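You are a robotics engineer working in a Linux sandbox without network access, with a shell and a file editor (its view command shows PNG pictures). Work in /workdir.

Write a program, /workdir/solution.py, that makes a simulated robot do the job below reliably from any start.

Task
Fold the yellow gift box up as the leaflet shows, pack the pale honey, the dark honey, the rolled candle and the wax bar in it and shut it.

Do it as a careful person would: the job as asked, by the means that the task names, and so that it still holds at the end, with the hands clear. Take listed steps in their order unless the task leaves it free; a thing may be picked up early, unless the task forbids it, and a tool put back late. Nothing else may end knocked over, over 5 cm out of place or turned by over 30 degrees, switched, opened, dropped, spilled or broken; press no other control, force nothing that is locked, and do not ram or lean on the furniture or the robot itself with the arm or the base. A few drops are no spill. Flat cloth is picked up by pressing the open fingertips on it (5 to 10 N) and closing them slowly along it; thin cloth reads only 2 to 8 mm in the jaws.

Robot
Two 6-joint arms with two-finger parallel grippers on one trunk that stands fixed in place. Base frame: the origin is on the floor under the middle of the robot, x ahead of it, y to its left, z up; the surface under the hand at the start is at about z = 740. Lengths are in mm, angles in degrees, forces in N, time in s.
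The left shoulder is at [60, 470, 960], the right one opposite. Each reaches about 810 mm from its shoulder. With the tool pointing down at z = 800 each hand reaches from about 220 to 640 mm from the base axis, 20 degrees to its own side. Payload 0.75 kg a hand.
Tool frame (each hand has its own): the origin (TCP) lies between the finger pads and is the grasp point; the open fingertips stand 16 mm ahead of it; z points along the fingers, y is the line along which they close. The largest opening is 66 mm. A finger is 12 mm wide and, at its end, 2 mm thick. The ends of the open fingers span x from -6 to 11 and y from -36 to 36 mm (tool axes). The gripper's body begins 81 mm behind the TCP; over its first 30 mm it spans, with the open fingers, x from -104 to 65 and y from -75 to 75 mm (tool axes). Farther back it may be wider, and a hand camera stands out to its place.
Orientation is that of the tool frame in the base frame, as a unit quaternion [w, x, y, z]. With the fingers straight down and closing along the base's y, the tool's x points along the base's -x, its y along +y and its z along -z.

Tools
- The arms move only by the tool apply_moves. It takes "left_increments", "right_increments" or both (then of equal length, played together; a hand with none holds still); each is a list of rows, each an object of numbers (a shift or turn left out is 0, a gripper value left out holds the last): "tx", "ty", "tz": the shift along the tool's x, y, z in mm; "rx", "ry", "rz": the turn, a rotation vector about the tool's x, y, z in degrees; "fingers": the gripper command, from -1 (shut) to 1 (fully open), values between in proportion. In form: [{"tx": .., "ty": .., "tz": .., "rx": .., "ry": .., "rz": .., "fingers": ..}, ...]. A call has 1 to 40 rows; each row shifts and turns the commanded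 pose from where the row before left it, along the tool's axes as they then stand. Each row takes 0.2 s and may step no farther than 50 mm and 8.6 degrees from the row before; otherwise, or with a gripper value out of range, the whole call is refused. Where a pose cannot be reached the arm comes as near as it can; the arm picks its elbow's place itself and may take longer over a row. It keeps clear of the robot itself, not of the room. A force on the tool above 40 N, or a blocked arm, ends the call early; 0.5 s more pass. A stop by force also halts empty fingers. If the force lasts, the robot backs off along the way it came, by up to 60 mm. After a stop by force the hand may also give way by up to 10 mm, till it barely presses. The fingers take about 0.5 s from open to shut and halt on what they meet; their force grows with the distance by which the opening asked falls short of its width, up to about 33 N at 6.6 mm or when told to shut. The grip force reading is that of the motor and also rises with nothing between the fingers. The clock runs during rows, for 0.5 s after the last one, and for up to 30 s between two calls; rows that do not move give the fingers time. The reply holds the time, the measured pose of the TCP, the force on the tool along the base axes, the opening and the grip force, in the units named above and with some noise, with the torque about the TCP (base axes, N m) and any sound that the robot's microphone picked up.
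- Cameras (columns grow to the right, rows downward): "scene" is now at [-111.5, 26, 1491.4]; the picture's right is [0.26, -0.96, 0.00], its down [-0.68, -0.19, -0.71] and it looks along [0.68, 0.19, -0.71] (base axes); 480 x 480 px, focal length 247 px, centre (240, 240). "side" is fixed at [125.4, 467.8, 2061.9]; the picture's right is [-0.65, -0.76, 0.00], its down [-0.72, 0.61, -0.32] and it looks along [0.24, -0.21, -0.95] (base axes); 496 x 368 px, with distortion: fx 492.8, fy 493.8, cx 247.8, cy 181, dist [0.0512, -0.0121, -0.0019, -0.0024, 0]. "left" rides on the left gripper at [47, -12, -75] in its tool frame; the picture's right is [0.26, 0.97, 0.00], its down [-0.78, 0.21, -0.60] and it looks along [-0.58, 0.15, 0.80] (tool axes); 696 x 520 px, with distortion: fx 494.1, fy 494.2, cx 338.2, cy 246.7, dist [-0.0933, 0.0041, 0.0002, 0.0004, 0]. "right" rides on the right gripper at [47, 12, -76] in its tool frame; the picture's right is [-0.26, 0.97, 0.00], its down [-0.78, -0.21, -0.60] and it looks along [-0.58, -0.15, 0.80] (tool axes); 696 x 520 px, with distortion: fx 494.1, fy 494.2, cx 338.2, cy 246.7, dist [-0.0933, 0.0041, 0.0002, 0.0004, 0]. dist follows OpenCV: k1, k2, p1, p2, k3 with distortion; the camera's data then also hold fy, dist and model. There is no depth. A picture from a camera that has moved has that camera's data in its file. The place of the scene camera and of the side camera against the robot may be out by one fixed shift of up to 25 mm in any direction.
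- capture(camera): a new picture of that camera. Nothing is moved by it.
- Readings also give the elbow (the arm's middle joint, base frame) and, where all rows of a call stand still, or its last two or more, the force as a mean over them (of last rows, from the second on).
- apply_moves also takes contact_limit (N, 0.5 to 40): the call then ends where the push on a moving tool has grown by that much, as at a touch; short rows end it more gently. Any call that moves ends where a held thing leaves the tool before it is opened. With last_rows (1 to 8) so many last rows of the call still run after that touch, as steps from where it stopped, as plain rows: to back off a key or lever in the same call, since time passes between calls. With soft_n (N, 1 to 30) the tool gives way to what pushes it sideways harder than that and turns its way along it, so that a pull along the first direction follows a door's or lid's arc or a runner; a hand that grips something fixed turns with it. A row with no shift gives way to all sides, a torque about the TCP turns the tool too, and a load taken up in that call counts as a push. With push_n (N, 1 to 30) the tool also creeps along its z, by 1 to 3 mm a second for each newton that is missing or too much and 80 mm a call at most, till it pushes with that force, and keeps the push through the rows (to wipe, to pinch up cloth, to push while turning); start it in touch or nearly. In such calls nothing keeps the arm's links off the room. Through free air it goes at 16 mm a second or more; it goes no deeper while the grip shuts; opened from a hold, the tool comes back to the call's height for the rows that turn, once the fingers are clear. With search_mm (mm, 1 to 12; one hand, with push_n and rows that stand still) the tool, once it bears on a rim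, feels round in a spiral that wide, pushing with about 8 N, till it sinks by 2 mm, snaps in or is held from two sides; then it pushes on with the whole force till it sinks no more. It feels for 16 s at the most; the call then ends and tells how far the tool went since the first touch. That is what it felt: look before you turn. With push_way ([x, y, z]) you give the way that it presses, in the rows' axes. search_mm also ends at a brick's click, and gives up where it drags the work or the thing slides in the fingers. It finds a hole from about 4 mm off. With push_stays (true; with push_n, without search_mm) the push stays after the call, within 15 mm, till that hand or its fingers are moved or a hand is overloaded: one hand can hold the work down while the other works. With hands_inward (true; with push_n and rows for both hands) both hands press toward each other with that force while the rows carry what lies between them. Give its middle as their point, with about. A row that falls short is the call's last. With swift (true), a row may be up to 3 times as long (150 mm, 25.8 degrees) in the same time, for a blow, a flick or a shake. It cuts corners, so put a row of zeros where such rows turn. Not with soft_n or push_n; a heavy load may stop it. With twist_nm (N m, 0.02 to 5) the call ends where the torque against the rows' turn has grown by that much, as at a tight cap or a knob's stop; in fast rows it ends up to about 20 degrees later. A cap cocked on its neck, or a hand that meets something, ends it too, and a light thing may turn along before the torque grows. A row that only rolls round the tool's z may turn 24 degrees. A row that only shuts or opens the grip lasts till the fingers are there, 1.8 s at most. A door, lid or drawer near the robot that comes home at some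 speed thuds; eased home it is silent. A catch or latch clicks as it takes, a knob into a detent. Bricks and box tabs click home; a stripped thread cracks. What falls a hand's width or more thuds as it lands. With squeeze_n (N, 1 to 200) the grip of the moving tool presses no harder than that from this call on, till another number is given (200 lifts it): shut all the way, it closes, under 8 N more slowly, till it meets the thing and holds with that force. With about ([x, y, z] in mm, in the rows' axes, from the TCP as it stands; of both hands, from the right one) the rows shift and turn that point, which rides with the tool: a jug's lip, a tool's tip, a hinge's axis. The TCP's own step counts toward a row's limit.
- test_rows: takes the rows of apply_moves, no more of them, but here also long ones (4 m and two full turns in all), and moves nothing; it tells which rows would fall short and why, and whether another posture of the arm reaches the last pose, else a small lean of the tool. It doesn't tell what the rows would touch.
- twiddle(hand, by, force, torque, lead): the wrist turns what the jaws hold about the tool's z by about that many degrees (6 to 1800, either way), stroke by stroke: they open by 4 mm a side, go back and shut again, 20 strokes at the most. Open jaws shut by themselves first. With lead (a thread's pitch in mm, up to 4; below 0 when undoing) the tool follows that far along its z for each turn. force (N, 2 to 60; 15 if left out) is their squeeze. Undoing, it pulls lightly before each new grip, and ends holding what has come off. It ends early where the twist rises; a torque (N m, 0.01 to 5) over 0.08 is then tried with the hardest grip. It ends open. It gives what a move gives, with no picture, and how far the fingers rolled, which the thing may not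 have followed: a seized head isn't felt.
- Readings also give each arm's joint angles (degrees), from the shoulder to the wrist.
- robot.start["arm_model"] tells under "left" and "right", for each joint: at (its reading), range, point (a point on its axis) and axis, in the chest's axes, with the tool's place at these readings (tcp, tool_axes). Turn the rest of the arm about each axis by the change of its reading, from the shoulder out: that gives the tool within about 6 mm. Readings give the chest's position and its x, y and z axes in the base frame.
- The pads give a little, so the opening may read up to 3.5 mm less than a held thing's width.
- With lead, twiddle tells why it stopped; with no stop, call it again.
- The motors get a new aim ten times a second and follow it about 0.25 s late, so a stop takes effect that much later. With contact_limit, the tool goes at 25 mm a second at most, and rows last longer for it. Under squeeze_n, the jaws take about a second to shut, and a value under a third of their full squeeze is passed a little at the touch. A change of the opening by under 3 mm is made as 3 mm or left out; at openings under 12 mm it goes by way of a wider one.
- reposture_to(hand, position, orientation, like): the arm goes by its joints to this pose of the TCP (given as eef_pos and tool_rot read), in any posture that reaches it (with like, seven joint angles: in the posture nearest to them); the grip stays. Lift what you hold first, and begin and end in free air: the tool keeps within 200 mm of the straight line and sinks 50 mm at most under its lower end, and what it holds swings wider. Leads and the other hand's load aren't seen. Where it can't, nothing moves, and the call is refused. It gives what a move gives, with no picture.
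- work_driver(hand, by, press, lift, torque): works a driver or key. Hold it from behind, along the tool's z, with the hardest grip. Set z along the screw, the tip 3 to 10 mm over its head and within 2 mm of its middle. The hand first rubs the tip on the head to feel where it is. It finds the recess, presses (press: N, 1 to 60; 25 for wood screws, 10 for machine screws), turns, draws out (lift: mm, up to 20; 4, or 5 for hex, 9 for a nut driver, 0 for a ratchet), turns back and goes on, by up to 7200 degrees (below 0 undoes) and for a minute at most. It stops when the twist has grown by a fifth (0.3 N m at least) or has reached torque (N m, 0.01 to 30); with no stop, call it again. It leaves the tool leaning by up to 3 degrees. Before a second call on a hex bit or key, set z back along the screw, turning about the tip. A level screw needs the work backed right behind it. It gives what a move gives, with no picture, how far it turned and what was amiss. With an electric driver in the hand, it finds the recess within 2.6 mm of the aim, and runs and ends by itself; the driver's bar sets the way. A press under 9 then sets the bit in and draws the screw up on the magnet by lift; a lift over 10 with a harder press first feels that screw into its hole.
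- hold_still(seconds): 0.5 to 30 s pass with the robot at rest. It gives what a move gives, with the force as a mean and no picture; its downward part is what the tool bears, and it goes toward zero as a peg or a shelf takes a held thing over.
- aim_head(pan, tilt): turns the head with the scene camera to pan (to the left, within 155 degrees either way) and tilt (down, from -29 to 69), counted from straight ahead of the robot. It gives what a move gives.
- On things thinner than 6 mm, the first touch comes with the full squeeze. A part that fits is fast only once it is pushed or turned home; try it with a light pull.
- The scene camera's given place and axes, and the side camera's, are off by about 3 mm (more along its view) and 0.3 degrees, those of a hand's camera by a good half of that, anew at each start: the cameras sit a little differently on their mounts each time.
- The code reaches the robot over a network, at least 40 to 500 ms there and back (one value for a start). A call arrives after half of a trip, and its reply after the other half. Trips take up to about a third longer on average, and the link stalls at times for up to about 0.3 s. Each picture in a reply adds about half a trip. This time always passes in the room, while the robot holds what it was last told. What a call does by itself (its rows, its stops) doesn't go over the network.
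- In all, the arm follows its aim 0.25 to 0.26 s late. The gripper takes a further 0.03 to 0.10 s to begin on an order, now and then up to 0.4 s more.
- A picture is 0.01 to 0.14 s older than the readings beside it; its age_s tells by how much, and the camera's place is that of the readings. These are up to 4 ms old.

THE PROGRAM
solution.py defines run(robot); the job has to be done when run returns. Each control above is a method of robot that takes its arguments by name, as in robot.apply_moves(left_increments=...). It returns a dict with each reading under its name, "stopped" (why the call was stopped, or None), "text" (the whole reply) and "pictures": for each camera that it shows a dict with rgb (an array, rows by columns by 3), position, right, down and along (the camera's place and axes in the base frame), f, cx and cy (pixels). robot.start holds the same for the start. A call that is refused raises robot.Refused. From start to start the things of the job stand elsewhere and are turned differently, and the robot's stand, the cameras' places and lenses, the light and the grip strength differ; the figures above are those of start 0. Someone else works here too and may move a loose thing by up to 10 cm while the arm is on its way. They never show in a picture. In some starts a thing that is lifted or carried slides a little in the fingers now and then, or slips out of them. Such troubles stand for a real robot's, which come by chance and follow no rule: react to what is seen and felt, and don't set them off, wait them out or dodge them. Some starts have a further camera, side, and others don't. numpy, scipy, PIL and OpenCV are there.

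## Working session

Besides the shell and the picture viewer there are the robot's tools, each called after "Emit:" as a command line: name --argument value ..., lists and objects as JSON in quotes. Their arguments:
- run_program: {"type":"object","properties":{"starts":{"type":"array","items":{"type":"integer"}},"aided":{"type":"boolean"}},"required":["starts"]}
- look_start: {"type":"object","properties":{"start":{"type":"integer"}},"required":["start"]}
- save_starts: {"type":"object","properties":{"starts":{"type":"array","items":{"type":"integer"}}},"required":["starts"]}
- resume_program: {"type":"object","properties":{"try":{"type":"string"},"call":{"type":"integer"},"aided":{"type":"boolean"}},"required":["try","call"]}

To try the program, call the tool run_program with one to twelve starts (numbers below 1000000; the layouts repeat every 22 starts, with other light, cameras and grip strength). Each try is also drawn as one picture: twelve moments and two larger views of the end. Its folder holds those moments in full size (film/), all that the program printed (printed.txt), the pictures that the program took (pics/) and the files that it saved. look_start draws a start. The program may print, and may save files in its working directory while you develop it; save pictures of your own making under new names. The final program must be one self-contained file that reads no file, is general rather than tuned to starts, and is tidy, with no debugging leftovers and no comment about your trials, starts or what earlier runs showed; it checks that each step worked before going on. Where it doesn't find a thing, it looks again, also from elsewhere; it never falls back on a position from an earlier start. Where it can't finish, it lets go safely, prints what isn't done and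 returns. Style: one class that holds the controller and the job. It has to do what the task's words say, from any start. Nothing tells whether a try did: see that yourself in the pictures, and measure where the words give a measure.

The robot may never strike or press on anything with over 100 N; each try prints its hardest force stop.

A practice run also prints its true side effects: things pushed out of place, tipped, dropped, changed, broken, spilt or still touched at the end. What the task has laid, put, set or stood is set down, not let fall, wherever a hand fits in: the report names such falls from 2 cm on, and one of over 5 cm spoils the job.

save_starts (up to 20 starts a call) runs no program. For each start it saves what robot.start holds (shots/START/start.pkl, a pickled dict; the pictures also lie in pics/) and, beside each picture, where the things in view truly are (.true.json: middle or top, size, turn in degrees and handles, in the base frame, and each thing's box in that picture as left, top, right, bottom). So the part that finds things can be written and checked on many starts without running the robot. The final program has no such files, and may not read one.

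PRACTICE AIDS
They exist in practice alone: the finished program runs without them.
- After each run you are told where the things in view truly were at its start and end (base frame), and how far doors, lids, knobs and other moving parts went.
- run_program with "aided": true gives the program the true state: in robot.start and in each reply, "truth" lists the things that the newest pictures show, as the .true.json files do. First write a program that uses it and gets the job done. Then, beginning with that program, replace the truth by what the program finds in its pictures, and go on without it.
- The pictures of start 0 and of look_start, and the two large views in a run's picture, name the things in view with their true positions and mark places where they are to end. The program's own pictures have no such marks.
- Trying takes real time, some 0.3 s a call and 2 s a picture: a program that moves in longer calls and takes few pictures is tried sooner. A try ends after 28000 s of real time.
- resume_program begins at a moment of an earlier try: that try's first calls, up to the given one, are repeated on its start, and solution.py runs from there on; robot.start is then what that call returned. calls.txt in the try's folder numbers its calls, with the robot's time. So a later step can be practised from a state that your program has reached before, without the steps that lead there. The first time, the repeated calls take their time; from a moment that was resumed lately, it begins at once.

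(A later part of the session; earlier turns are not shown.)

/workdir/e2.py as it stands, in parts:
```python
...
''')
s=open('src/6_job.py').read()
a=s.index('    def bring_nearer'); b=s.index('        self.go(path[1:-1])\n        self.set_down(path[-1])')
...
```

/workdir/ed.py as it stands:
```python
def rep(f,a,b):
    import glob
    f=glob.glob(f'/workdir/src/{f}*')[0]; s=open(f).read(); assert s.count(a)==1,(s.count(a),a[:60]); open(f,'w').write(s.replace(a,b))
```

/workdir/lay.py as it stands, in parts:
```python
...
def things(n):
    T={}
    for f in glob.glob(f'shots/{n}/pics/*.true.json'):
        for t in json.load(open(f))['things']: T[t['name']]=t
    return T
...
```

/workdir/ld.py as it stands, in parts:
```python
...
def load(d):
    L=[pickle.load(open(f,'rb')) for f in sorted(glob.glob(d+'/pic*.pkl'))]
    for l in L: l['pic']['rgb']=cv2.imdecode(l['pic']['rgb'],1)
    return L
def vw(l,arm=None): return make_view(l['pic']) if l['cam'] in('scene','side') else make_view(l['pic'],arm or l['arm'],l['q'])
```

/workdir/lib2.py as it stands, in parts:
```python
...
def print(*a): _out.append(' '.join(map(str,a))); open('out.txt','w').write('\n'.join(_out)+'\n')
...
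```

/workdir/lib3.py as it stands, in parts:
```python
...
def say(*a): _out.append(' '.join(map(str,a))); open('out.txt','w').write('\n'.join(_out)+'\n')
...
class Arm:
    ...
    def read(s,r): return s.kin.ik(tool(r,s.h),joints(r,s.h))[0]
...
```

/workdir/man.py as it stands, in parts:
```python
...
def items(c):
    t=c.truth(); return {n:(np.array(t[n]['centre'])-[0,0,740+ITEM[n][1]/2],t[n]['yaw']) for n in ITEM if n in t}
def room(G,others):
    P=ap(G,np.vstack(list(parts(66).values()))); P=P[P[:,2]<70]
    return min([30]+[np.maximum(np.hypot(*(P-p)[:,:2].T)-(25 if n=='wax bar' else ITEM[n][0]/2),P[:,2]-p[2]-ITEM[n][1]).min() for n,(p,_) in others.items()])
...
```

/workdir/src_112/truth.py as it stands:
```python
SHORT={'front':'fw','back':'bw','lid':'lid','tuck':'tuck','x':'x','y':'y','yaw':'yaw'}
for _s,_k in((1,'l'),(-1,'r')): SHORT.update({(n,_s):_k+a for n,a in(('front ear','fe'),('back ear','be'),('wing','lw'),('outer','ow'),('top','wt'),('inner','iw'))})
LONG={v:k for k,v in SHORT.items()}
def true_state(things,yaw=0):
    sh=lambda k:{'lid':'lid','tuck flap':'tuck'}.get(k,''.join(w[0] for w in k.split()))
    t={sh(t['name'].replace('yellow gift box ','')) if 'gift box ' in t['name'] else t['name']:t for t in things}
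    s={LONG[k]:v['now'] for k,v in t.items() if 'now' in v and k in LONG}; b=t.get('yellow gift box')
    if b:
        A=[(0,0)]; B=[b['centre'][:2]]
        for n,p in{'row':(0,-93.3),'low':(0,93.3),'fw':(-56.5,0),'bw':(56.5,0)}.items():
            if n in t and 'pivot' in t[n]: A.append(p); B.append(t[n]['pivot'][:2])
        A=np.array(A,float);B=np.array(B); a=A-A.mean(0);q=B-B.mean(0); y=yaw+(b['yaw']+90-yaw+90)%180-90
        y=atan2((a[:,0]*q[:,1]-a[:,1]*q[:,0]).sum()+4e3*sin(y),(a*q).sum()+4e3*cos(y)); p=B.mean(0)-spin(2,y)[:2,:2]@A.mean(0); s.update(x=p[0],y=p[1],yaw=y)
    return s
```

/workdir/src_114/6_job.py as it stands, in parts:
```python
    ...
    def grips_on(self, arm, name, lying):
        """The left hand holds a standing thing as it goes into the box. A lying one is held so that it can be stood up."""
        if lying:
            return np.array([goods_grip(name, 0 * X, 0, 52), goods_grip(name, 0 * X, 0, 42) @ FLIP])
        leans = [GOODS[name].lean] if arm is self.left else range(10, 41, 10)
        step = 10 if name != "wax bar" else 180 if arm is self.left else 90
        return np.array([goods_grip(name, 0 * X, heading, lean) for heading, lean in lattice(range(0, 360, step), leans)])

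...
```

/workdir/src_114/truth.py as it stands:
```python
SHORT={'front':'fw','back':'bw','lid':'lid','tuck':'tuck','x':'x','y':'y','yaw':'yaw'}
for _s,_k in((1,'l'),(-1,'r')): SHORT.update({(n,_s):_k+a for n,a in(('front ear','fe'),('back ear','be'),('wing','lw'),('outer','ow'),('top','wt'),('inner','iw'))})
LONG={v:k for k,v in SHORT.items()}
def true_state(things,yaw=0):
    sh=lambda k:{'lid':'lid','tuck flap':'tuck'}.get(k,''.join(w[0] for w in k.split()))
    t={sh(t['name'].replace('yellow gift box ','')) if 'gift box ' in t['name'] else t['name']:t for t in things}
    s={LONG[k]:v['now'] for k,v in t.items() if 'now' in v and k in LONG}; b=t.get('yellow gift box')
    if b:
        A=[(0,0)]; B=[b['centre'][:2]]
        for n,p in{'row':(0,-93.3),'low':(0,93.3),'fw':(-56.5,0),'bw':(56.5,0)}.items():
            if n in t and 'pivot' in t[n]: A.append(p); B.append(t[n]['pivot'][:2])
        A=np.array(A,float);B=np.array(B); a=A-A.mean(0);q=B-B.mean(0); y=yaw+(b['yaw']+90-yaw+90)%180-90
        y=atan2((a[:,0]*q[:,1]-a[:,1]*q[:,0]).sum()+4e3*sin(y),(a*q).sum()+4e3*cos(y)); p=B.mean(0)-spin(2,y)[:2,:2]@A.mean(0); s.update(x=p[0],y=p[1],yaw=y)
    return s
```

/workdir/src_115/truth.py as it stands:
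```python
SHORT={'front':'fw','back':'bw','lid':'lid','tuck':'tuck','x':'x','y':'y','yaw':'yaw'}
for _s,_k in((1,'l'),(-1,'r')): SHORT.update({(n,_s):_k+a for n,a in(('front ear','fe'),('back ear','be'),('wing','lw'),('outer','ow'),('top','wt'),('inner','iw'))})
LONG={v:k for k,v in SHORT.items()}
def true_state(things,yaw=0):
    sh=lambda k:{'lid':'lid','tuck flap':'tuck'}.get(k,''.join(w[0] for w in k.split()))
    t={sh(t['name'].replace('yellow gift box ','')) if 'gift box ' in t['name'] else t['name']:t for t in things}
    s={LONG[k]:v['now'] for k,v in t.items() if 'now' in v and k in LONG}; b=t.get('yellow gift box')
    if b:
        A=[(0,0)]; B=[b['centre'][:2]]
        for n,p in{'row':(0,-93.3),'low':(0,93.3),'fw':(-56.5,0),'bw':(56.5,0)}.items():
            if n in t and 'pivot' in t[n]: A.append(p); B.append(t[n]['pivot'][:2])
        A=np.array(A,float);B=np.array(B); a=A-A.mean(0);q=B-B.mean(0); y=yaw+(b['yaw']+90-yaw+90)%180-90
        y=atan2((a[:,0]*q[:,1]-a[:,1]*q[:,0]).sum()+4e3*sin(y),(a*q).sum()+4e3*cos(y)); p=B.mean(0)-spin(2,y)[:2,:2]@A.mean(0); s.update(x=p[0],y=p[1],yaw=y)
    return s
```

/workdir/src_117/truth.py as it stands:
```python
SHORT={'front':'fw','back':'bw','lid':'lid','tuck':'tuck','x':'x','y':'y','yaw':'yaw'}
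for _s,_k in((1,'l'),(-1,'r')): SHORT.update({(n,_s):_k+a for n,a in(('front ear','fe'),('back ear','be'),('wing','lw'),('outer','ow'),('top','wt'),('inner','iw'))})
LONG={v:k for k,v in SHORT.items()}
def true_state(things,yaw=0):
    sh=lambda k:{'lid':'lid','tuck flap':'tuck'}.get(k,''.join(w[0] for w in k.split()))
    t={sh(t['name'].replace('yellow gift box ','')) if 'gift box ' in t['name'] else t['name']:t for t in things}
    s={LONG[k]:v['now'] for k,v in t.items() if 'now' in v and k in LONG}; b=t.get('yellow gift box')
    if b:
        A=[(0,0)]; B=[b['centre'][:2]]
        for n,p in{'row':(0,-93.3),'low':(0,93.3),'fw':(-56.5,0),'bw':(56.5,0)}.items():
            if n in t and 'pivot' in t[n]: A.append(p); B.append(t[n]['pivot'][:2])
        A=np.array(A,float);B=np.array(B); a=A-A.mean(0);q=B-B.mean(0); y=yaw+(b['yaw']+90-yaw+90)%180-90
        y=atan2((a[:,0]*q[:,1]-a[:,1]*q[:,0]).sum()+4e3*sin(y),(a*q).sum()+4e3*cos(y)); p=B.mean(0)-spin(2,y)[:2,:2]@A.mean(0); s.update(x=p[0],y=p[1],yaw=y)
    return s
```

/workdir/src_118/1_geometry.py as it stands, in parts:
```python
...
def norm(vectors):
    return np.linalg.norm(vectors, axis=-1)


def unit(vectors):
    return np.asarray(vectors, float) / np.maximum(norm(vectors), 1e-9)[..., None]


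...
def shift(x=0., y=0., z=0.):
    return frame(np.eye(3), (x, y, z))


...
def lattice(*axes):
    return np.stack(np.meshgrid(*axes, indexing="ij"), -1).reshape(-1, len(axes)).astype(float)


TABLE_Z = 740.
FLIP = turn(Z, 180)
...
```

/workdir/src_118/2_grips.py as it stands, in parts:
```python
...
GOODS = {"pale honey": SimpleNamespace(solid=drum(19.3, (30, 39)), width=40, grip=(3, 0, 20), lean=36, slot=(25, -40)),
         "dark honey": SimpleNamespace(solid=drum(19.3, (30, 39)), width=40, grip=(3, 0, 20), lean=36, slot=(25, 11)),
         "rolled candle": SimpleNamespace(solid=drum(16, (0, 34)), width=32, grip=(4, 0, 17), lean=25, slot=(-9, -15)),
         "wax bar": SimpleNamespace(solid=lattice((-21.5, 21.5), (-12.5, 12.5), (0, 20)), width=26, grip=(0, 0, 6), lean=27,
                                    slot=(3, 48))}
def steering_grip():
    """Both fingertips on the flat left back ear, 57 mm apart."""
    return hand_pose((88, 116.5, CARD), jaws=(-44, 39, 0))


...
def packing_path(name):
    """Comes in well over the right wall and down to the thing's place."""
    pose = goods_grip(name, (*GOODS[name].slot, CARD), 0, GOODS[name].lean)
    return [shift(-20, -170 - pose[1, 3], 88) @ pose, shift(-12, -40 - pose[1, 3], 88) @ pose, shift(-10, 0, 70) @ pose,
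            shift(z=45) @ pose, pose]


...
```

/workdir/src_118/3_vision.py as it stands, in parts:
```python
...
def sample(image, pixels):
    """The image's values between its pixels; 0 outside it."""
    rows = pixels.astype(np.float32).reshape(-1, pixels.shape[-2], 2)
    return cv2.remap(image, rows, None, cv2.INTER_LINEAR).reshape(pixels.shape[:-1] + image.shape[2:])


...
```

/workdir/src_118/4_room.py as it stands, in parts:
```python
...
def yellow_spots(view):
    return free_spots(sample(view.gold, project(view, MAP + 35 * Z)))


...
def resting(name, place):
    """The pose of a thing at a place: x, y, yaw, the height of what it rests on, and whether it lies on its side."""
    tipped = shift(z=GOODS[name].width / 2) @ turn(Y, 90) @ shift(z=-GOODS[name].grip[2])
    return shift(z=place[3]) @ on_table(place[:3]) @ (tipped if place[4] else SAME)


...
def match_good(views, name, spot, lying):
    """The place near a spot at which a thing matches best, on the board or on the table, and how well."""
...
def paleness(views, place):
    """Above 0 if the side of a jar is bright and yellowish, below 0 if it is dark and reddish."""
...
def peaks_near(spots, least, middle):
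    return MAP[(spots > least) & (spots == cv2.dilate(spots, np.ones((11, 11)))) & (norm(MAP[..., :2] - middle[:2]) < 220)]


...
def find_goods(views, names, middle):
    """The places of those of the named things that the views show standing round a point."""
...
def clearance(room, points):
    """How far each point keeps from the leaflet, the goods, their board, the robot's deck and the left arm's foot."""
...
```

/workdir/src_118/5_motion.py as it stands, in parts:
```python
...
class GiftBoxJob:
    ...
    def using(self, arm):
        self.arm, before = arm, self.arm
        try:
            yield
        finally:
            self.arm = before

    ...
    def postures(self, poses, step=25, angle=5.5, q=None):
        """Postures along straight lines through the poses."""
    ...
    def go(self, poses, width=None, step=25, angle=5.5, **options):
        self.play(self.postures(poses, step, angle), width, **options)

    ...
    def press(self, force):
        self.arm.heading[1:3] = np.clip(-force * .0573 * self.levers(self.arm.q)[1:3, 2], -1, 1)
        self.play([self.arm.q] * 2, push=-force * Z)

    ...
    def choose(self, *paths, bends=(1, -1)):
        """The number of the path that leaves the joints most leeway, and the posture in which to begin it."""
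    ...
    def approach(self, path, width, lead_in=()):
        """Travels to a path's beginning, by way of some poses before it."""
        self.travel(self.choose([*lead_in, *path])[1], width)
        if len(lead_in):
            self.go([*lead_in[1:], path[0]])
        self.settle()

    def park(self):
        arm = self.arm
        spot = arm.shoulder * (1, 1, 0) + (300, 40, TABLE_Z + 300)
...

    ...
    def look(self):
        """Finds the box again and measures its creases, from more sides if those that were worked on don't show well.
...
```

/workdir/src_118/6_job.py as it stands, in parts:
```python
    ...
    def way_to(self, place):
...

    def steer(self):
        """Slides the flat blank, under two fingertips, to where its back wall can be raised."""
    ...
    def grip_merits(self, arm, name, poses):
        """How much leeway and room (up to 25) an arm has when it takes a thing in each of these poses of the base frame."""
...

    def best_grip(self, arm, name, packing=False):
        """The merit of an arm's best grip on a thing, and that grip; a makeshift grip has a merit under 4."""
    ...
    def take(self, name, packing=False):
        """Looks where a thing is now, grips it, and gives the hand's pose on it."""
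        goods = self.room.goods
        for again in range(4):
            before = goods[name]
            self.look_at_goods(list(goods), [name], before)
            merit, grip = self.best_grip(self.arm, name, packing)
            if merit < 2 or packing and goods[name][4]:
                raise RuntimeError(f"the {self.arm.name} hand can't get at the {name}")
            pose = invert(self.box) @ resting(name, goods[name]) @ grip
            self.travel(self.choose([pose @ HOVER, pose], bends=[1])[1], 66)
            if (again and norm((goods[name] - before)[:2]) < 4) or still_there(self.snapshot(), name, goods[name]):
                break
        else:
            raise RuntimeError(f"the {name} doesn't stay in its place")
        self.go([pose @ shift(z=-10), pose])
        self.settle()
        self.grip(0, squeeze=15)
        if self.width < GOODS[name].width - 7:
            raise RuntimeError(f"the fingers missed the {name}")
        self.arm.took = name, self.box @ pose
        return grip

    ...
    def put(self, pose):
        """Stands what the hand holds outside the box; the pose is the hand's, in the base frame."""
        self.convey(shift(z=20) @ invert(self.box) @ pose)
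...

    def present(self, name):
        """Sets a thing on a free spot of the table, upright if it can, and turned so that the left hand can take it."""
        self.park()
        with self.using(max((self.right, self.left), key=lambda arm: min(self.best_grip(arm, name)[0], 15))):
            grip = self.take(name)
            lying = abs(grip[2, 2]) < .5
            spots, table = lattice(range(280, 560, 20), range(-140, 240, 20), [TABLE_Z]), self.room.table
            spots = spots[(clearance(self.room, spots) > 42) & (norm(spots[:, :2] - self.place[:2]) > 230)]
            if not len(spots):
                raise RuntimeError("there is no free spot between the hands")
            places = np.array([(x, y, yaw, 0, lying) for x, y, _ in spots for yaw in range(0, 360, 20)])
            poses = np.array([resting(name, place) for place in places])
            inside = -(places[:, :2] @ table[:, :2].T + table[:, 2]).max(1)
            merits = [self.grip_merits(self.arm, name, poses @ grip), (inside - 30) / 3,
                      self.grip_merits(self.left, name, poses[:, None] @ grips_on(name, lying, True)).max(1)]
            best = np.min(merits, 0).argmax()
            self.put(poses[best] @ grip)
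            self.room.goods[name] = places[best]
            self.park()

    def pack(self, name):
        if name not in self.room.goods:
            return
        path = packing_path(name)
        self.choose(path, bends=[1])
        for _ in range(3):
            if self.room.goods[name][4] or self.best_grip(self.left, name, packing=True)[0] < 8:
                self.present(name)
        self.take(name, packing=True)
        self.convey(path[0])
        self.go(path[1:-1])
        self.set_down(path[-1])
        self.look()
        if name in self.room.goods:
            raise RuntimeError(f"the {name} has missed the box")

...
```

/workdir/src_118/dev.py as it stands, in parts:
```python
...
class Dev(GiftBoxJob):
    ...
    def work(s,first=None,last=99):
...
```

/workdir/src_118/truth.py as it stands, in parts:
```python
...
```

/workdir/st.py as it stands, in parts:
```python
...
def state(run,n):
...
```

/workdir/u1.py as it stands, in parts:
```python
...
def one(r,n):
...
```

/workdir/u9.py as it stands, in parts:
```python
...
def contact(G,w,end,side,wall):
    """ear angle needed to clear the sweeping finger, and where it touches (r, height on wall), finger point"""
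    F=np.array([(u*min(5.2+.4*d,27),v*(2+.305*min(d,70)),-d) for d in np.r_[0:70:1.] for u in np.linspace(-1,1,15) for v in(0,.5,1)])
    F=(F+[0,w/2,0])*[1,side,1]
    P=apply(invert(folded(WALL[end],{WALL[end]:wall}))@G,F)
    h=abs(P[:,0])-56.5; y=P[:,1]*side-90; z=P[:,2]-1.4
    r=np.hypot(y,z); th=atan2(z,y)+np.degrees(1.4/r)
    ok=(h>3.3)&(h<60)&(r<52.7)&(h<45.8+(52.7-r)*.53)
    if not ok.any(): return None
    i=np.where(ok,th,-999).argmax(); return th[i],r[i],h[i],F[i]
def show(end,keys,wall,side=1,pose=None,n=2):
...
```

View /workdir/v/a.png

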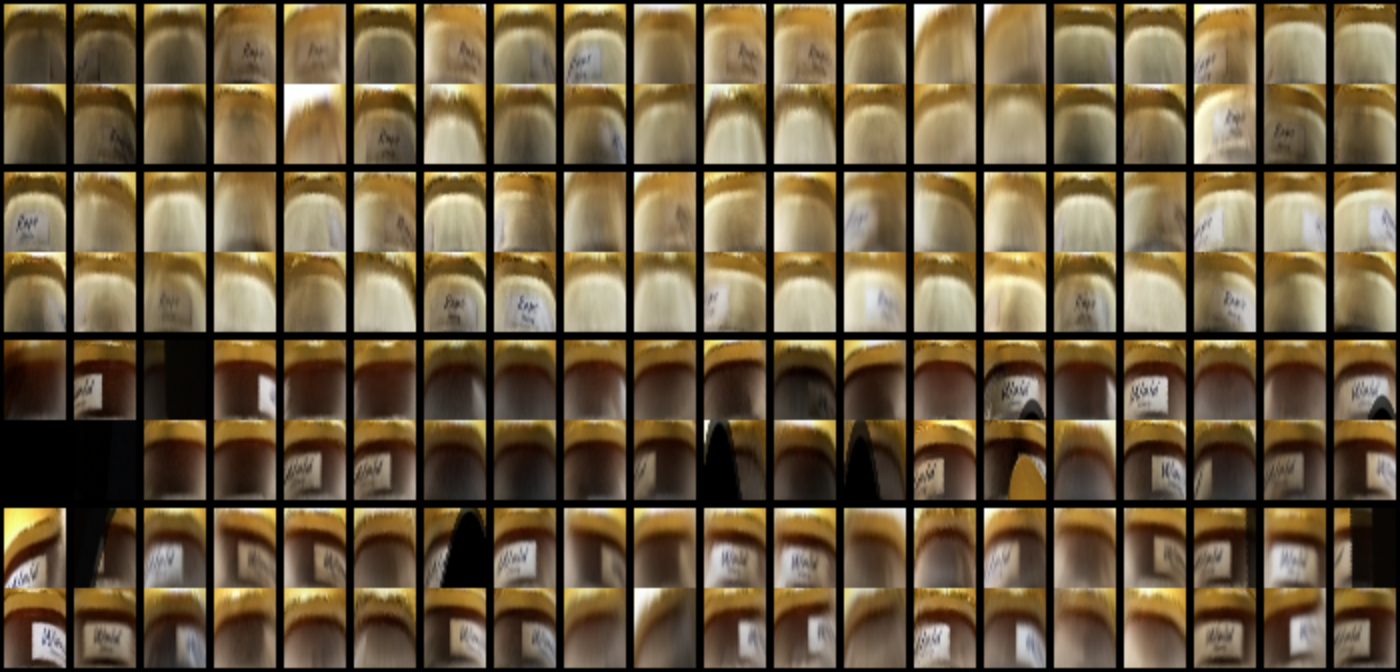

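```bash
cd /workdir && cat > w3.py <<'E'
from ld import *
J=sum((pickle.load(open(f'/tmp/jars{i}.pkl','rb')) for i in (0,1)),[])
def px(j,z0,z1,a):
    return np.vstack([r[0][15-a:16+a,z0:z1+1:2][r[1][15-a:16+a,z0:z1+1:2]>.9] for r in j['rec']])
F={'hue':lambda R,G,B:(G-(R+B)/2)/(R+10),'hue.7':lambda R,G,B:(G-.7*R-.3*B)/(R+10),'hue.6':lambda R,G,B:(G-.6*R-.4*B)/(R+10),'hue.4':lambda R,G,B:(G-.4*R-.6*B)/(R+10),'old':lambda R,G,B:G/(R+5)+G/255-1.07,'mix':lambda R,G,B:(G-(R+B)/2)/(R+10)+G/2000}
res=[]
for fn,f in F.items():
  for z0,z1 in (8,20),(8,26),(14,26),(4,16),(14,20):
    for a in 8,12,15:
      for qn in 10,25,50,'mean':
        v={'pale honey':[],'dark honey':[]}
        for j in J:
            p=px(j,z0,z1,a)
            if len(p)<15: continue
            x=f(*p.T); v[j['k']].append(x.mean() if qn=='mean' else np.percentile(x,qn))
        P,D=map(np.array,v.values())
        res.append(((P.min()-D.max())/(np.median(P)-np.median(D)),fn,z0,z1,a,qn,np.percentile(P,[0,2,50]).round(3).tolist(),np.percentile(D,[50,98,100]).round(3).tolist()))
for r in sorted(res,key=lambda r:-r[0])[:14]: print(r)
E
python3 w3.py
```

```text
(np.float32(0.39113992), 'mix', 14, 26, 15, 25, [0.084, 0.087, 0.121], [-0.065, -0.001, 0.012])
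(np.float32(0.3878977), 'mix', 14, 26, 12, 25, [0.081, 0.084, 0.12], [-0.076, -0.01, 0.005])
(np.float32(0.37141645), 'mix', 14, 26, 15, 10, [0.067, 0.07, 0.102], [-0.108, -0.031, -0.011])
(np.float32(0.37103835), 'mix', 14, 26, 8, 10, [0.058, 0.06, 0.101], [-0.124, -0.041, -0.025])
(np.float32(0.36929116), 'mix', 14, 26, 8, 25, [0.077, 0.08, 0.116], [-0.087, -0.016, 0.002])
(np.float32(0.3657441), 'hue', 14, 26, 12, 'mean', [0.033, 0.036, 0.058], [-0.056, -0.019, -0.009])
(np.float32(0.36021838), 'hue', 14, 26, 8, 'mean', [0.03, 0.033, 0.059], [-0.065, -0.024, -0.015])
(np.float32(0.36002916), 'hue.6', 8, 26, 15, 10, [-0.025, -0.022, 0.002], [-0.168, -0.094, -0.086])
(np.float32(0.3572789), 'hue', 8, 26, 12, 'mean', [0.027, 0.031, 0.055], [-0.045, -0.013, -0.008])
(np.float32(0.35666716), 'mix', 8, 26, 15, 25, [0.077, 0.082, 0.115], [-0.045, 0.009, 0.02])
(np.float32(0.35332677), 'hue.6', 14, 26, 12, 10, [-0.028, -0.024, 0.005], [-0.195, -0.107, -0.099])
(np.float32(0.3521848), 'mix', 14, 26, 12, 10, [0.062, 0.065, 0.101], [-0.114, -0.035, -0.014])
(np.float32(0.35122415), 'hue', 8, 26, 15, 'mean', [0.03, 0.033, 0.055], [-0.037, -0.009, -0.003])
(np.float32(0.3498486), 'hue.6', 8, 26, 12, 10, [-0.027, -0.024, 0.002], [-0.179, -0.1, -0.09])
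```

```bash
cd /workdir && grep -n -B3 -A1 "STOP.*held thing" data/1{08,09,10,11,12,14,15}_*/out.txt | sed 's/  */ /g; s/data.//; s/.out.txt//' | cut -c1-190 | head -70
```

```text
109_start16-451-435 settle [-213 -255 20] e [ 0.8 -0.6 0.5] F [ 2 -8 -6] w 66.0 box[-3 3 1]0/0 
109_start16-452-436 grip [-213 -255 20] e [ 1. 1.8 -0.1] F [ 1 -4 0] w 38.2 box[-3 3 1]0/0 
109_start16-453-437 take [-213 -255 65] e [-0.1 -0.7 -0.8] F [ 1 -1 -6] w 38.2 box[-3 3 1]0/0 
109_start16:454:438 STOP stopped in row 4 (left hand): the held thing left the tool; the commanded pose is now the measured o [-199 -240 82] e [0. 0. 0.] F [ 1 -3 0] w 4.8 box[-3 3 1]0/0 
109_start16-455-FAIL pack ('dark honey',) stopped in row 4 (left hand): the held thing left the tool; the commanded pose is now the 
--
115_start52-409-392 settle [-314 -408 28] e [ 0.2 -1.2 -0.2] F [-1 15 3] w 66.0 box[-1 1 1]-0/0 
115_start52-410-393 settle [-314 -408 28] e [-0.5 -0. 2.3] F [ 0 -15 -5] w 66.0 box[-1 1 1]-0/0 
115_start52-411-394 grip [-314 -408 28] e [-0.7 -0.1 3.4] F [ 0 -13 0] w 38.5 box[-1 1 1]-0/0 
115_start52:412:395 STOP stopped in row 13 (left hand): the held thing left the tool; the commanded pose is now the measured [-183 -331 87] e [0. 0. 0.] F [-1 6 0] w 0.0 box[-1 1 1]0/0 
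115_start52-413-FAIL pack ('dark honey',) stopped in row 13 (left hand): the held thing left the tool; the commanded pose is now the
```

```bash
cd /workdir && grep -E "FAIL|HALT" data/1{08,09,10,11,12,14,15}_*/out.txt | sed 's/  */ /g; s/data.//; s/.out.txt//' | cut -c1-130 | awk '!s[$0]++' | head -70; grep -c "held thing" data/1{08,09,10,11,12,14,15}_*/out.txt | grep -v ':0'
```

```text
108_start0:FAIL raise_wall (-1,) the crease ('front ear', 1) stands at 19 degrees only
108_start0:FAIL lock_side (-1,) stopped in row 3 (left hand): the force on the tool passed its limit at 43 N (the readings
108_start0:FAIL lock_side (-1,) the tabs of the side wall didn't click
108_start0:HALT the tabs of the side wall didn't click
108_start11:FAIL shut_lid () the crease lid stands at 48 degrees only
108_start11:FAIL shut_lid () the crease lid stands at 54 degrees only
108_start11:FAIL shut_lid () the crease lid stands at 55 degrees only
108_start11:HALT the crease lid stands at 55 degrees only
108_start15:FAIL fold_ear (1, -1) reposture_to was refused: it found no way there; nothing moved
108_start19:FAIL raise_wall (1,) the crease ('back ear', 1) stands at 18 degrees only
108_start19:FAIL raise_wall (-1,) the crease ('front ear', 1) stands at 7 degrees only
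108_start19:FAIL fold_wing (-1,) stopped in row 12 (left hand): the arm was blocked; the commanded pose is now the measured
108_start3:FAIL raise_wall (1,) the crease ('back ear', 1) stands at 14 degrees only
108_start3:FAIL raise_wall (-1,) the crease ('front ear', 1) stands at 13 degrees only
108_start3:FAIL fold_wing (-1,) stopped in row 10 (left hand): the arm was blocked; the commanded pose is now the measured
108_start6:FAIL rock (-1,) the crease ('outer', -1) stands at 23 degrees only
109_start1:FAIL pack ('wax bar',) the fingers missed the wax bar
109_start12:FAIL fold_tuck () the fingers hold 0.0 mm instead of the card
109_start12:HALT the fingers hold 0.0 mm instead of the card
109_start13:FAIL raise_wall (1,) the crease ('back ear', 1) stands at 15 degrees only
109_start16:FAIL pack ('dark honey',) stopped in row 4 (left hand): the held thing left the tool; the commanded pose is now the 
109_start16:FAIL pack ('dark honey',) not seen: dark honey
109_start16:HALT not seen: dark honey
109_start7:FAIL fold_ear (1, 1) the crease ('back ear', 1) stands at 63 degrees only
109_start7:FAIL pack ('dark honey',) not seen: dark honey
109_start7:HALT not seen: dark honey
110_start16:FAIL pack ('dark honey',) not seen: dark honey
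110_start16:HALT not seen: dark honey
111_start0:FAIL pack ('pale honey',) the fingers missed the pale honey
111_start0:FAIL pack ('pale honey',) test drop
111_start0:FAIL pack ('pale honey',) not seen: pale honey
111_start0:HALT not seen: pale honey
111_start10:FAIL pack ('pale honey',) test drop
111_start10:FAIL pack ('pale honey',) not seen: pale honey
111_start10:FAIL pack ('pale honey',) the left hand can't get at the pale honey
111_start10:HALT the left hand can't get at the pale honey
111_start17:FAIL pack ('pale honey',) test drop
111_start17:FAIL pack ('dark honey',) test drop
111_start17:FAIL pack ('rolled candle',) test drop
111_start17:FAIL pack ('wax bar',) test drop
111_start4:FAIL pack ('pale honey',) test drop
111_start4:FAIL pack ('pale honey',) not seen: pale honey
111_start4:HALT not seen: pale honey
112_start24:FAIL raise_wall (1,) the crease ('back ear', 1) stands at 16 degrees only
112_start26:FAIL pack ('wax bar',) the left hand can't get at the wax bar
112_start28:FAIL fold_ear (1, 1) reposture_to was refused: it found no way there; nothing moved
112_start39:FAIL rock (-1,) the crease ('outer', -1) stands at 28 degrees only
114_start20:FAIL pack ('wax bar',) the right hand can't get at the wax bar
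114_start20:FAIL pack ('wax bar',) the left hand can't get at the wax bar
114_start20:HALT the right hand can't get at the wax bar
114_start21:FAIL pack ('wax bar',) the fingers missed the wax bar
114_start52:FAIL raise_wall (1,) the crease back stands at 75 degrees only
114_start52:HALT ['ValueError: zero-size array to reduction operation maximum which has no identity', 'return umr_maximum(a, axis,
114_start60:FAIL raise_wall (-1,) the crease ('front ear', 1) stands at 13 degrees only
114_start60:FAIL raise_wall (-1,) the crease ('front ear', 1) stands at 14 degrees only
114_start60:FAIL pack ('rolled candle',) the box isn't seen as it should be
114_start60:HALT the box isn't seen as it should be
115_start20:FAIL fold_ear (1, -1) the crease ('back ear', -1) stands at -7 degrees only
115_start20:FAIL seat_back () the crease back stands at 78 degrees only
115_start20:FAIL lock_side (1,) the tabs of the side wall didn't click
115_start20:FAIL lock_side (1,) stopped in row 19 (left hand): the force on the tool passed its limit at 40 N (the reading
115_start20:FAIL lock_side (1,) stopped in row 20 (left hand): the force on the tool passed its limit at 40 N (the reading
115_start20:HALT stopped in row 20 (left hand): the force on the tool passed its limit at 40 N (the readings are from after the st
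115_start52:FAIL pack ('dark honey',) stopped in row 13 (left hand): the held thing left the tool; the commanded pose is now the
115_start52:FAIL pack ('dark honey',) not seen: dark honey
115_start52:HALT not seen: dark honey
115_start67:FAIL pack ('dark honey',) the left hand can't get at the dark honey
data/109_start16/out.txt:2
data/115_start52/out.txt:2
```

```bash
cd /workdir && python3 - <<'E'
from ed import rep
rep(4,'''    """Above 0 if the side of a jar is bright and yellowish, below 0 if it is dark and reddish."""''','''    """Above 0 if the side of a jar is yellowish, below 0 if it is reddish."""''')
rep(4,'''        red, green, _ = sample(view.rgb, pixels)[sample(view.open, pixels) > .9].T
        values.append(green / (red + 5) + green / 255 - 1.07)
    return np.median(np.concatenate(values))''','''        red, green, blue = sample(view.rgb, pixels)[sample(view.open, pixels) > .9].T
        values.append((green - (red + blue) / 2) / (red + 10) - .012)
    return np.concatenate(values).mean()''')
rep(4,'''def find_goods(views, names, middle):
    """The places of those of the named things that the views show standing round a point."""
    peaks = peaks_near(np.max([yellow_spots(view) for view in views], 0), .1, middle)
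    matches = [[match_good(views, name, peak, False) for peak in peaks] for name in names]
    merits = [[max(score, .53) + paleness(views, place) * {"pale honey": .1, "dark honey": -.1}.get(name, 0) * (score > .53)
               for place, score in row] for name, row in zip(names, matches)]
    pairs = zip(*linear_sum_assignment(np.array(merits), maximize=True))
    return {names[row]: matches[row][column][0] for row, column in pairs if matches[row][column][1] > .53}
''','''def find_goods(views, names, middle):
    """The places of those of the named things that the views show standing round a point."""
    peaks = peaks_near(np.max([yellow_spots(view) for view in views], 0), .1, middle)
    matches = [[match_good(views, name, peak, False) for peak in peaks] for name in names]
    merits = [[score + min(paleness(views, place) * {"pale honey": 30, "dark honey": -30}.get(name, 0), 0) - .53
               for place, score in row] for name, row in zip(names, matches)]
    pairs = zip(*linear_sum_assignment(np.maximum(merits, 0), maximize=True))
    return {names[row]: matches[row][column][0] for row, column in pairs if merits[row][column] > 0}
''')
E
cat slip.txt; cat full.txt; ./sm 113 | head -40
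```

```text
ATTEMPTS=5
class Slip(Dev):
    dropped=()
    def convey(s,goal):
        name=s.arm.took[0]
        if name in s.dropped or name=='wax bar' and s.arm is s.right: return super().convey(goal)
        s.dropped+=(name,); super().convey(shift(-30,-110 if s.arm is s.left else 0,75-goal[2,3])@goal)
        p=s.aimed(); s.go(turn(p[:3,1],45,p[:3,3])@p if s.arm is s.right else turn(p[:3,1],-50,p[:3,3])@p); s.grip(60); s.grip(0); s.arm.in_step=False
        raise RuntimeError('test drop')
def job(robot):
    j=Slip(robot); j.work(0,0)
    for _ in range(2):
        paths=[j.way_to(np.array([425,275,10]))@g for g in (steering_grip(),steering_grip()@FLIP)]
        try: path=paths[j.choose(*paths)[0]]; break
        except RuntimeError: j.steer()
    j.approach([shift(z=6)@path[0],*path],57); j.go(path[0],step=2); j.press(18); j.go(path[1:],step=8,angle=2,push=-18*Z); j.go([shift(z=6)@path[-1],shift(z=40)@path[-1]],step=10); j.state.update(x=425,y=275,yaw=10); j.look()
    j.carry=len
    j.save=lambda tag='':tag and say('#',j.robot.n,tag)
    j.work(20,23)
ATTEMPTS=3
def job(robot): Dev(robot).work()
== 113_start18: # 337 END
FAIL pack ('pale honey',) test drop
FAIL pack ('pale honey',) the left hand can't get at the pale honey
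FAIL pack ('pale honey',) the left hand can't get at the pale honey
FAIL pack ('dark honey',) test drop
FAIL pack ('dark honey',) the left hand can't get at the dark honey
FAIL pack ('rolled candle',) test drop
FAIL pack ('rolled candle',) the left hand can't get at the rolled candle
FAIL pack ('wax bar',) test drop
== 113_start22: # 388 END
FAIL pack ('pale honey',) test drop
FAIL pack ('pale honey',) the left hand can't get at the pale honey
FAIL pack ('dark honey',) a pose was out of reach
FAIL pack ('dark honey',) the left hand can't get at the dark honey
FAIL pack ('rolled candle',) test drop
FAIL pack ('rolled candle',) the left hand can't get at the rolled candle
FAIL pack ('rolled candle',) the fingers missed the rolled candle
FAIL pack ('rolled candle',) the left hand can't get at the rolled candle
FAIL pack ('wax bar',) test drop
== 113_start7: # 326 END
FAIL pack ('pale honey',) test drop
FAIL pack ('pale honey',) the left hand can't get at the pale honey
FAIL pack ('dark honey',) test drop
FAIL pack ('dark honey',) the left hand can't get at the dark honey
FAIL pack ('rolled candle',) test drop
FAIL pack ('rolled candle',) the left hand can't get at the rolled candle
FAIL pack ('wax bar',) test drop
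```

```bash
cd /workdir && python3 - <<'E'
from ed import rep
rep(6,'''        """Looks where a thing is now, grips it, and gives the hand's pose on it."""''','''        """Looks where a thing is now, grips it and gives the hand's pose on it; None if this hand can't get at it."""''')
rep(6,'''                raise RuntimeError(f"the {self.arm.name} hand can't get at the {name}")
''','''                return None
''')
s=open('src/6_job.py').read()
a=s.index('    def present(self, name):'); b=s.index('        self.convey(path[0])')
new='''    def free_spot(self, name, grip):
        """A place on the table for a thing that is held in this grip, at which the left hand can take it."""
        lying, table = abs(grip[2, 2]) < .5, self.room.table
        spots = lattice(range(280, 560, 20), range(-140, 240, 20), [TABLE_Z])
        spots = spots[(clearance(self.room, spots) > 42) & (norm(spots[:, :2] - self.place[:2]) > 230)]
        if not len(spots):
            raise RuntimeError("there is no free spot between the hands")
        places = np.array([(x, y, yaw, 0, lying) for x, y, _ in spots for yaw in range(0, 360, 20)])
        poses = np.array([resting(name, place) for place in places])
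        inside = -(places[:, :2] @ table[:, :2].T + table[:, 2]).max(1)
        merits = [self.grip_merits(self.arm, name, poses @ grip), (inside - 30) / 3,
                  self.grip_merits(self.left, name, poses[:, None] @ grips_on(name, lying, True)).max(1),
                  *(norm(places[:, :2] - place[:2]) / 5 for other, place in self.room.goods.items() if other != name)]
        return places[np.min(merits, 0).argmax()]

    def present(self, name):
        """Sets a thing on a free spot, upright if it can. If no hand gets at it, a neighbour is taken away instead."""
        goods = self.room.goods
        neighbours = sorted((norm((place - goods[name])[:2]), other) for other, place in goods.items())
        for other in [other for distance, other in neighbours if distance < 110] + [name]:
            arm = max((self.right, self.left), key=lambda hand: min(self.best_grip(hand, other)[0], 15))
            if self.best_grip(arm, other)[0] >= 2:
                break
        self.park()
        with self.using(arm):
            grip = self.take(other)
            if grip is not None:
                place = self.free_spot(other, grip)
                self.put(resting(other, place) @ grip)
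                goods[other] = place
            self.park()

    def pack(self, name):
        if name not in self.room.goods:
            return
        path = packing_path(name)
        self.choose(path, bends=[1])
        for _ in range(5):
            ready = not self.room.goods[name][4] and self.best_grip(self.left, name, packing=True)[0] >= 8
            if ready and self.take(name, packing=True) is not None:
                break
            self.present(name)
        else:
            raise RuntimeError(f"the left hand can't get at the {name}")
'''
open('src/6_job.py','w').write(s[:a]+new+s[b:])
E
cat > slip.txt <<'E'
ATTEMPTS=5
class Slip(Dev):
    dropped=(); armed=False
    def convey(s,goal):
        name=s.arm.took[0]
        s.armed=name not in s.dropped; s.dropped+=(name,)
        return super().convey(goal)
    def play(s,postures,*a,**k):
        if not s.armed: return super().play(postures,*a,**k)
        s.armed=False; rng=np.random.default_rng(int(s.reply['clock']*10)); n=int(len(postures)*rng.uniform(.15,1))+1
        w=np.r_[np.zeros(n),60,60,60]
        super().play((list(postures)+[postures[-1]]*3)[:n+2],w); s.grip(0); s.arm.in_step=False
        say('DROPPED',n,len(postures))
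        raise RuntimeError('test drop')
    def look_at_goods(s,*a):
        try: super().look_at_goods(*a)
        finally: say('TRUE',*[f"{k[:4]} {np.array(s.things[k]['centre'])} tilt {s.things[k].get('tilt')}" for k in a[1] if k in s.things])
def job(robot):
    j=Slip(robot); j.work(0,0)
    for _ in range(2):
        paths=[j.way_to(np.array([425,275,10]))@g for g in (steering_grip(),steering_grip()@FLIP)]
        try: path=paths[j.choose(*paths)[0]]; break
        except RuntimeError: j.steer()
    j.approach([shift(z=6)@path[0],*path],57); j.go(path[0],step=2); j.press(18); j.go(path[1:],step=8,angle=2,push=-18*Z); j.go([shift(z=6)@path[-1],shift(z=40)@path[-1]],step=10); j.state.update(x=425,y=275,yaw=10); j.look()
    j.carry=len
    j.save=lambda tag='':tag and say('#',j.robot.n,tag)
    j.work(20,23)
E
./mk < dryjob.txt; timeout 550 python3 dry.py "[3,16,20]" | tail -5
```

```text
3 ok 380 975 DRY 300,380,-4 m30| 405,380,-14 m27| 425,380,-8 m30| 445,390,-12 m27| 445,335,20 m30| 385,255,12 m30| 445,270,26 m30| (23, 23, [208, -16, 839], ['pack', 'take', 'go']) 
; 16 ok 427 1106 DRY 370,250,34 m30| 465,275,4 420,325,-22 m29| 440,325,-12 m30| 430,335,-20 m27| 420,270,10 m30| Rp Rd Rw 385,255,12 m30| 445,270,26 m30| (17, 20, [198, 29, 849], ['pack', 'take', 'go']) 
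; Traceback (most recent call last):
  File "/workdir/dry.py", line 29, in <module>
    m=Mock(n); g['_out'].clear(); g['run'](m); print(n,'ok',m.n,round(m.st['clock']),*[l for l in g['_out'] if l.startswith(('HALT','DRY'))],end='; ')
  File "/workdir/dry.py", line 8, in __init__
    s.start=pickle.load(open(f'/workdir/shots/{n}/start.pkl','rb')); s.st=dict(s.start); s.k={h:Kin(s.start,h) for h in('left','right')}
                        ~~~~^^^^^^^^^^^^^^^^^^^^^^^^^^^^^^^^^^^^^^
FileNotFoundError: [Errno 2] No such file or directory: '/workdir/shots/20/start.pkl'
```

```bash
cd /workdir && cat > w4.py <<'E'
from u1 import *
import os
tot=0
for d in sorted(glob.glob(sys.argv[2]))[int(sys.argv[1])::2]:
    r=os.path.basename(d)
    ls=[l for l in (pickle.load(open(f,'rb')) for f in sorted(glob.glob(d+'/pic*.pkl'))) if 'look_at_goods' in l['stack']]
    for a,b in zip(ls[::2],ls[1::2]):
        views=[vw(one(r,l['n'])) for l in (a,b)]; G=a['room'].goods; names=list(G) or list(GOODS)
        c=views[0].camera; ray=c[:3,:3]@unit((0,-.2,1)); mid=c[:3,3]+ray*(770-c[2,3])/ray[2]
        want=[min(G,key=lambda k:norm(G[k][:2]-mid[:2]))] if G else names
        f=find_goods(views,names,mid); tot+=1
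        bad=[(k,v,b['things'][k]['centre'],b['things'][k].get('tilt')) for k,v in f.items() if norm(v[:2]-b['things'][k]['centre'][:2])>16 or b['things'][k].get('tilt',0)>20]
        miss=[(k,b['things'][k].get('tilt')) for k in want if k not in f and b['things'][k].get('tilt',0)<20]
        if bad or miss: print(r,a['n'],bad,miss,flush=True)
print(tot)
E
(timeout 560 python3 w4.py 0 'data/11[2-5]_*' & timeout 560 python3 w4.py 1 'data/11[2-5]_*'; wait)
```

```text
112_start24 35 [] [('pale honey', 0)]
112_start26 393 [('wax bar', array([475.5, -24.5, -15. ,   0. ,   0. ]), [429.0, -152.0, 758.0], 0)] []
112_start31 347 [('pale honey', array([ 452.5, -199.5,   19.5,    8. ,    0. ]), [467.0, -192.0, 767.0], 0)] []
112_start28 350 [('pale honey', array([571.5,   8. , -12.5,   8. ,   0. ]), [558.0, -2.0, 767.0], 0), ('dark honey', array([503. , -34.5,  19. ,   8. ,   0. ]), [490.0, -44.0, 767.0], 0)] []
112_start28 370 [('dark honey', array([503.5, -35. ,  -9. ,   8. ,   0. ]), [490.0, -44.0, 767.0], 0)] []
112_start36 35 [] [('pale honey', 0)]
112_start36 39 [] [('dark honey', 0)]
112_start40 35 [('pale honey', array([371.5, -73.8,  12. ,   0. ,   0. ]), [388.0, -68.0, 767.0], 0), ('dark honey', array([ 434.5, -125.5,    0. ,    0. ,    0. ]), [450.0, -118.0, 767.0], 0), ('rolled candle', array([ 307. , -150.2,  -12. ,    0. ,    0. ]), [325.0, -145.0, 765.0], 0), ('wax bar', array([ 369.5, -201.5,   50. ,    0. ,    0. ]), [387.0, -196.0, 758.0], 0)] []
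112_start40 347 [('pale honey', array([373. , -74.5, -16.5,   8. ,   0. ]), [388.0, -68.0, 767.0], 0), ('dark honey', array([ 433.8, -125.8,   25.5,    8. ,    0. ]), [450.0, -118.0, 767.0], 0), ('rolled candle', array([ 308.5, -151.2,    6.5,    8. ,    0. ]), [325.0, -145.0, 765.0], 0), ('wax bar', array([ 369.5, -211.5,   49.5,    0. ,    0. ]), [387.0, -196.0, 758.0], 0)] []
112_start41 35 [('pale honey', array([377. , -95. ,   5.5,   0. ,   0. ]), [363.0, -104.0, 767.0], 0), ('rolled candle', array([ 470. , -129.5,    4.5,    8. ,    0. ]), [457.0, -139.0, 765.0], 0), ('wax bar', array([497.5, -53.5, -19.5,   8. ,   0. ]), [485.0, -64.0, 758.0], 0)] []
112_start40 368 [('dark honey', array([ 433. , -125.2,  -21.5,    0. ,    0. ]), [450.0, -118.0, 767.0], 0)] []
112_start41 337 [('pale honey', array([ 384., -100.,   29.,    8.,    0.]), [363.0, -104.0, 767.0], 0), ('rolled candle', array([ 478. , -135.2,    6.5,    8. ,    0. ]), [457.0, -139.0, 765.0], 0), ('wax bar', array([505.5, -57.5, -21.5,   8. ,   0. ]), [485.0, -64.0, 758.0], 0)] []
112_start40 386 [('rolled candle', array([ 308., -151.,   24.,    8.,    0.]), [325.0, -145.0, 765.0], 0), ('wax bar', array([ 369.5, -211.8,   49. ,    0. ,    0. ]), [387.0, -196.0, 758.0], 0)] []
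112_start41 355 [('dark honey', array([407.5, -23.8,   7. ,   8. ,   0. ]), [392.0, -29.0, 767.0], 0), ('rolled candle', array([ 479.2, -135. ,   13.5,    8. ,    0. ]), [457.0, -139.0, 765.0], 0), ('wax bar', array([505.2, -56.5, -20.5,   8. ,   0. ]), [485.0, -64.0, 758.0], 0)] []
112_start40 407 [('rolled candle', array([ 305.2, -149.5,   19. ,    8. ,    0. ]), [325.0, -145.0, 765.0], 0), ('wax bar', array([ 369., -201.,   49.,    0.,    0.]), [387.0, -196.0, 758.0], 0)] []
112_start41 391 [('wax bar', array([505.5, -58.5, -21. ,   8. ,   0. ]), [485.0, -64.0, 758.0], 0)] []
112_start40 425 [('wax bar', array([ 370. , -211. ,   49.5,    0. ,    0. ]), [387.0, -196.0, 758.0], 0)] []
112_start40 445 [('wax bar', array([ 367.8, -202.2,   50.5,    0. ,    0. ]), [387.0, -196.0, 758.0], 0)] []
112_start40 461 [('wax bar', array([318.8,  -5. , -20.5,   0. ,   0. ]), [334.0, 1.0, 750.0], 0)] []
113_start18 35 [('pale honey', array([370.8, -78.5,  13.5,   8. ,   0. ]), [388.0, -67.0, 767.0], 0), ('dark honey', array([ 434.2, -126. ,   26. ,    0. ,    0. ]), [450.0, -118.0, 767.0], 0), ('rolled candle', array([ 307. , -152.8,  -19.5,    8. ,    0. ]), [325.0, -145.0, 765.0], 0), ('wax bar', array([ 367.5, -203.5,   49.5,    8. ,    0. ]), [387.0, -195.0, 758.0], 0)] []
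113_start18 48 [('pale honey', array([373. , -74.5,  10.5,   8. ,   0. ]), [388.0, -67.0, 767.0], 0), ('dark honey', array([ 433.8, -125.8,   23.5,    8. ,    0. ]), [450.0, -118.0, 767.0], 0), ('rolled candle', array([ 308.2, -151. ,   16.5,    8. ,    0. ]), [325.0, -145.0, 765.0], 0), ('wax bar', array([ 369. , -210.8,   48.5,    0. ,    0. ]), [387.0, -195.0, 758.0], 0)] []
113_start18 68 [('dark honey', array([ 434.2, -125.8,  -10. ,    8. ,    0. ]), [450.0, -118.0, 767.0], 0), ('rolled candle', array([ 308.5, -151.2,  -15. ,    8. ,    0. ]), [325.0, -145.0, 765.0], 0), ('wax bar', array([ 369.5, -203. ,   50.5,    8. ,    0. ]), [387.0, -195.0, 758.0], 0)] []
113_start18 81 [('pale honey', array([422.5, -16.5,   7.5,   0. ,   0. ]), [437.0, -8.0, 760.0], 90), ('dark honey', array([ 433.5, -126.8,   13. ,    8. ,    0. ]), [450.0, -118.0, 767.0], 0), ('wax bar', array([424.8,  -8.5,   7. ,   0. ,   0. ]), [387.0, -195.0, 758.0], 0)] []
113_start18 91 [('dark honey', array([ 433.2, -126.5,   44.5,    8. ,    0. ]), [450.0, -118.0, 767.0], 0), ('wax bar', array([422. , -13.2,   1. ,   8. ,   0. ]), [387.0, -195.0, 758.0], 0)] []
113_start18 109 [('rolled candle', array([ 308., -151.,  -15.,    8.,    0.]), [325.0, -145.0, 765.0], 0)] []
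113_start18 134 [('rolled candle', array([ 307. , -157.5,   10. ,    0. ,    0. ]), [325.0, -145.0, 765.0], 0)] []
113_start22 231 [('rolled candle', array([326. , -57.5,  -0.5,   8. ,   0. ]), [330.0, -60.0, 756.0], 90)] []
113_start18 153 [('rolled candle', array([ 308. , -150.8,    6.5,    8. ,    0. ]), [325.0, -145.0, 765.0], 0)] []
113_start22 237 [('rolled candle', array([326.2, -57.5,   5. ,   8. ,   0. ]), [330.0, -60.0, 756.0], 90)] []
113_start18 172 [('rolled candle', array([ 309.2, -151.5,  -27.5,    8. ,    0. ]), [325.0, -145.0, 765.0], 0), ('wax bar', array([ 370.5, -203.2,   50. ,    8. ,    0. ]), [387.0, -195.0, 758.0], 0)] []
113_start18 198 [('rolled candle', array([ 307.5, -150.8,  -33.5,    8. ,    0. ]), [325.0, -146.0, 765.0], 0), ('wax bar', array([ 368.8, -212. ,   49. ,    0. ,    0. ]), [387.0, -196.0, 758.0], 0)] []
113_start18 219 [('rolled candle', array([ 305. , -152.5,  -12.5,    8. ,    0. ]), [325.0, -146.0, 765.0], 0), ('wax bar', array([ 365.5, -203.8,   50.5,    8. ,    0. ]), [387.0, -196.0, 758.0], 0)] []
113_start22 315 [('rolled candle', array([339.5, -23.2,   5.5,   0. ,   0. ]), [345.0, -23.0, 757.0], 180)] []
113_start18 237 [('wax bar', array([ 369.5, -203.2,   50. ,    8. ,    0. ]), [387.0, -196.0, 758.0], 0)] []
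113_start18 282 [('wax bar', array([ 365., -205.,   50.,    8.,    0.]), [387.0, -196.0, 758.0], 0)] []
113_start18 319 [('wax bar', array([434.5, -14. ,  10.5,   0. ,   0. ]), [449.0, -5.0, 750.0], 0)] []
114_start44 391 [('wax bar', array([ 479. , -324.2,   -5. ,    0. ,    0. ]), [469.0, -20.0, 758.0], 0)] []
113_start7 188 [('wax bar', array([ 516.2, -165.2,  -45.5,    0. ,    0. ]), [507.0, -152.0, 758.0], 0)] []
115_start77 35 [('rolled candle', array([ 314. , -297.5,   17. ,    8. ,    0. ]), [297.0, -299.0, 765.0], 0), ('wax bar', array([ 388.2, -267.8,  -68.5,    8. ,    0. ]), [372.0, -270.0, 758.0], 0)] []
115_start77 348 [('pale honey', array([ 277. , -205. ,   -1.5,    8. ,    0. ]), [261.0, -206.0, 767.0], 0), ('wax bar', array([ 388. , -268.5,  -69. ,    8. ,    0. ]), [372.0, -270.0, 758.0], 0)] []
115_start77 387 [('rolled candle', array([ 313.5, -298.8,   17. ,    8. ,    0. ]), [297.0, -299.0, 765.0], 0)] []
115_start77 424 [('rolled candle', array([ 314. , -297.8,   -6. ,    8. ,    0. ]), [297.0, -299.0, 765.0], 0), ('wax bar', array([ 389. , -268.2,  -68. ,    8. ,    0. ]), [372.0, -270.0, 758.0], 0)] []
115_start77 461 [('wax bar', array([ 388.2, -267. ,  111.5,    8. ,    0. ]), [372.0, -270.0, 758.0], 0)] []
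137
115_start72 344 [('pale honey', array([570.2,   8.5, -19. ,   8. ,   0. ]), [558.0, -2.0, 767.0], 0)] []
115_start72 364 [('dark honey', array([503. , -34.5,  20. ,   8. ,   0. ]), [490.0, -44.0, 767.0], 0), ('rolled candle', array([518. ,  94.8, -16. ,   8. ,   0. ]), [506.0, 83.0, 765.0], 0)] []
115_start85 348 [('pale honey', array([381., -99.,   7.,   8.,   0.]), [363.0, -104.0, 767.0], 0), ('rolled candle', array([ 477.2, -133.5,    9. ,    8. ,    0. ]), [457.0, -139.0, 765.0], 0), ('wax bar', array([505., -56., -21.,   8.,   0.]), [485.0, -64.0, 758.0], 0)] []
115_start85 368 [('dark honey', array([407.5, -22.5,  21.5,   8. ,   0. ]), [392.0, -29.0, 767.0], 0), ('rolled candle', array([ 475.8, -134.2,   17. ,    8. ,    0. ]), [457.0, -139.0, 765.0], 0), ('wax bar', array([503. , -56.8, -20. ,   8. ,   0. ]), [485.0, -64.0, 758.0], 0)] []
145
```

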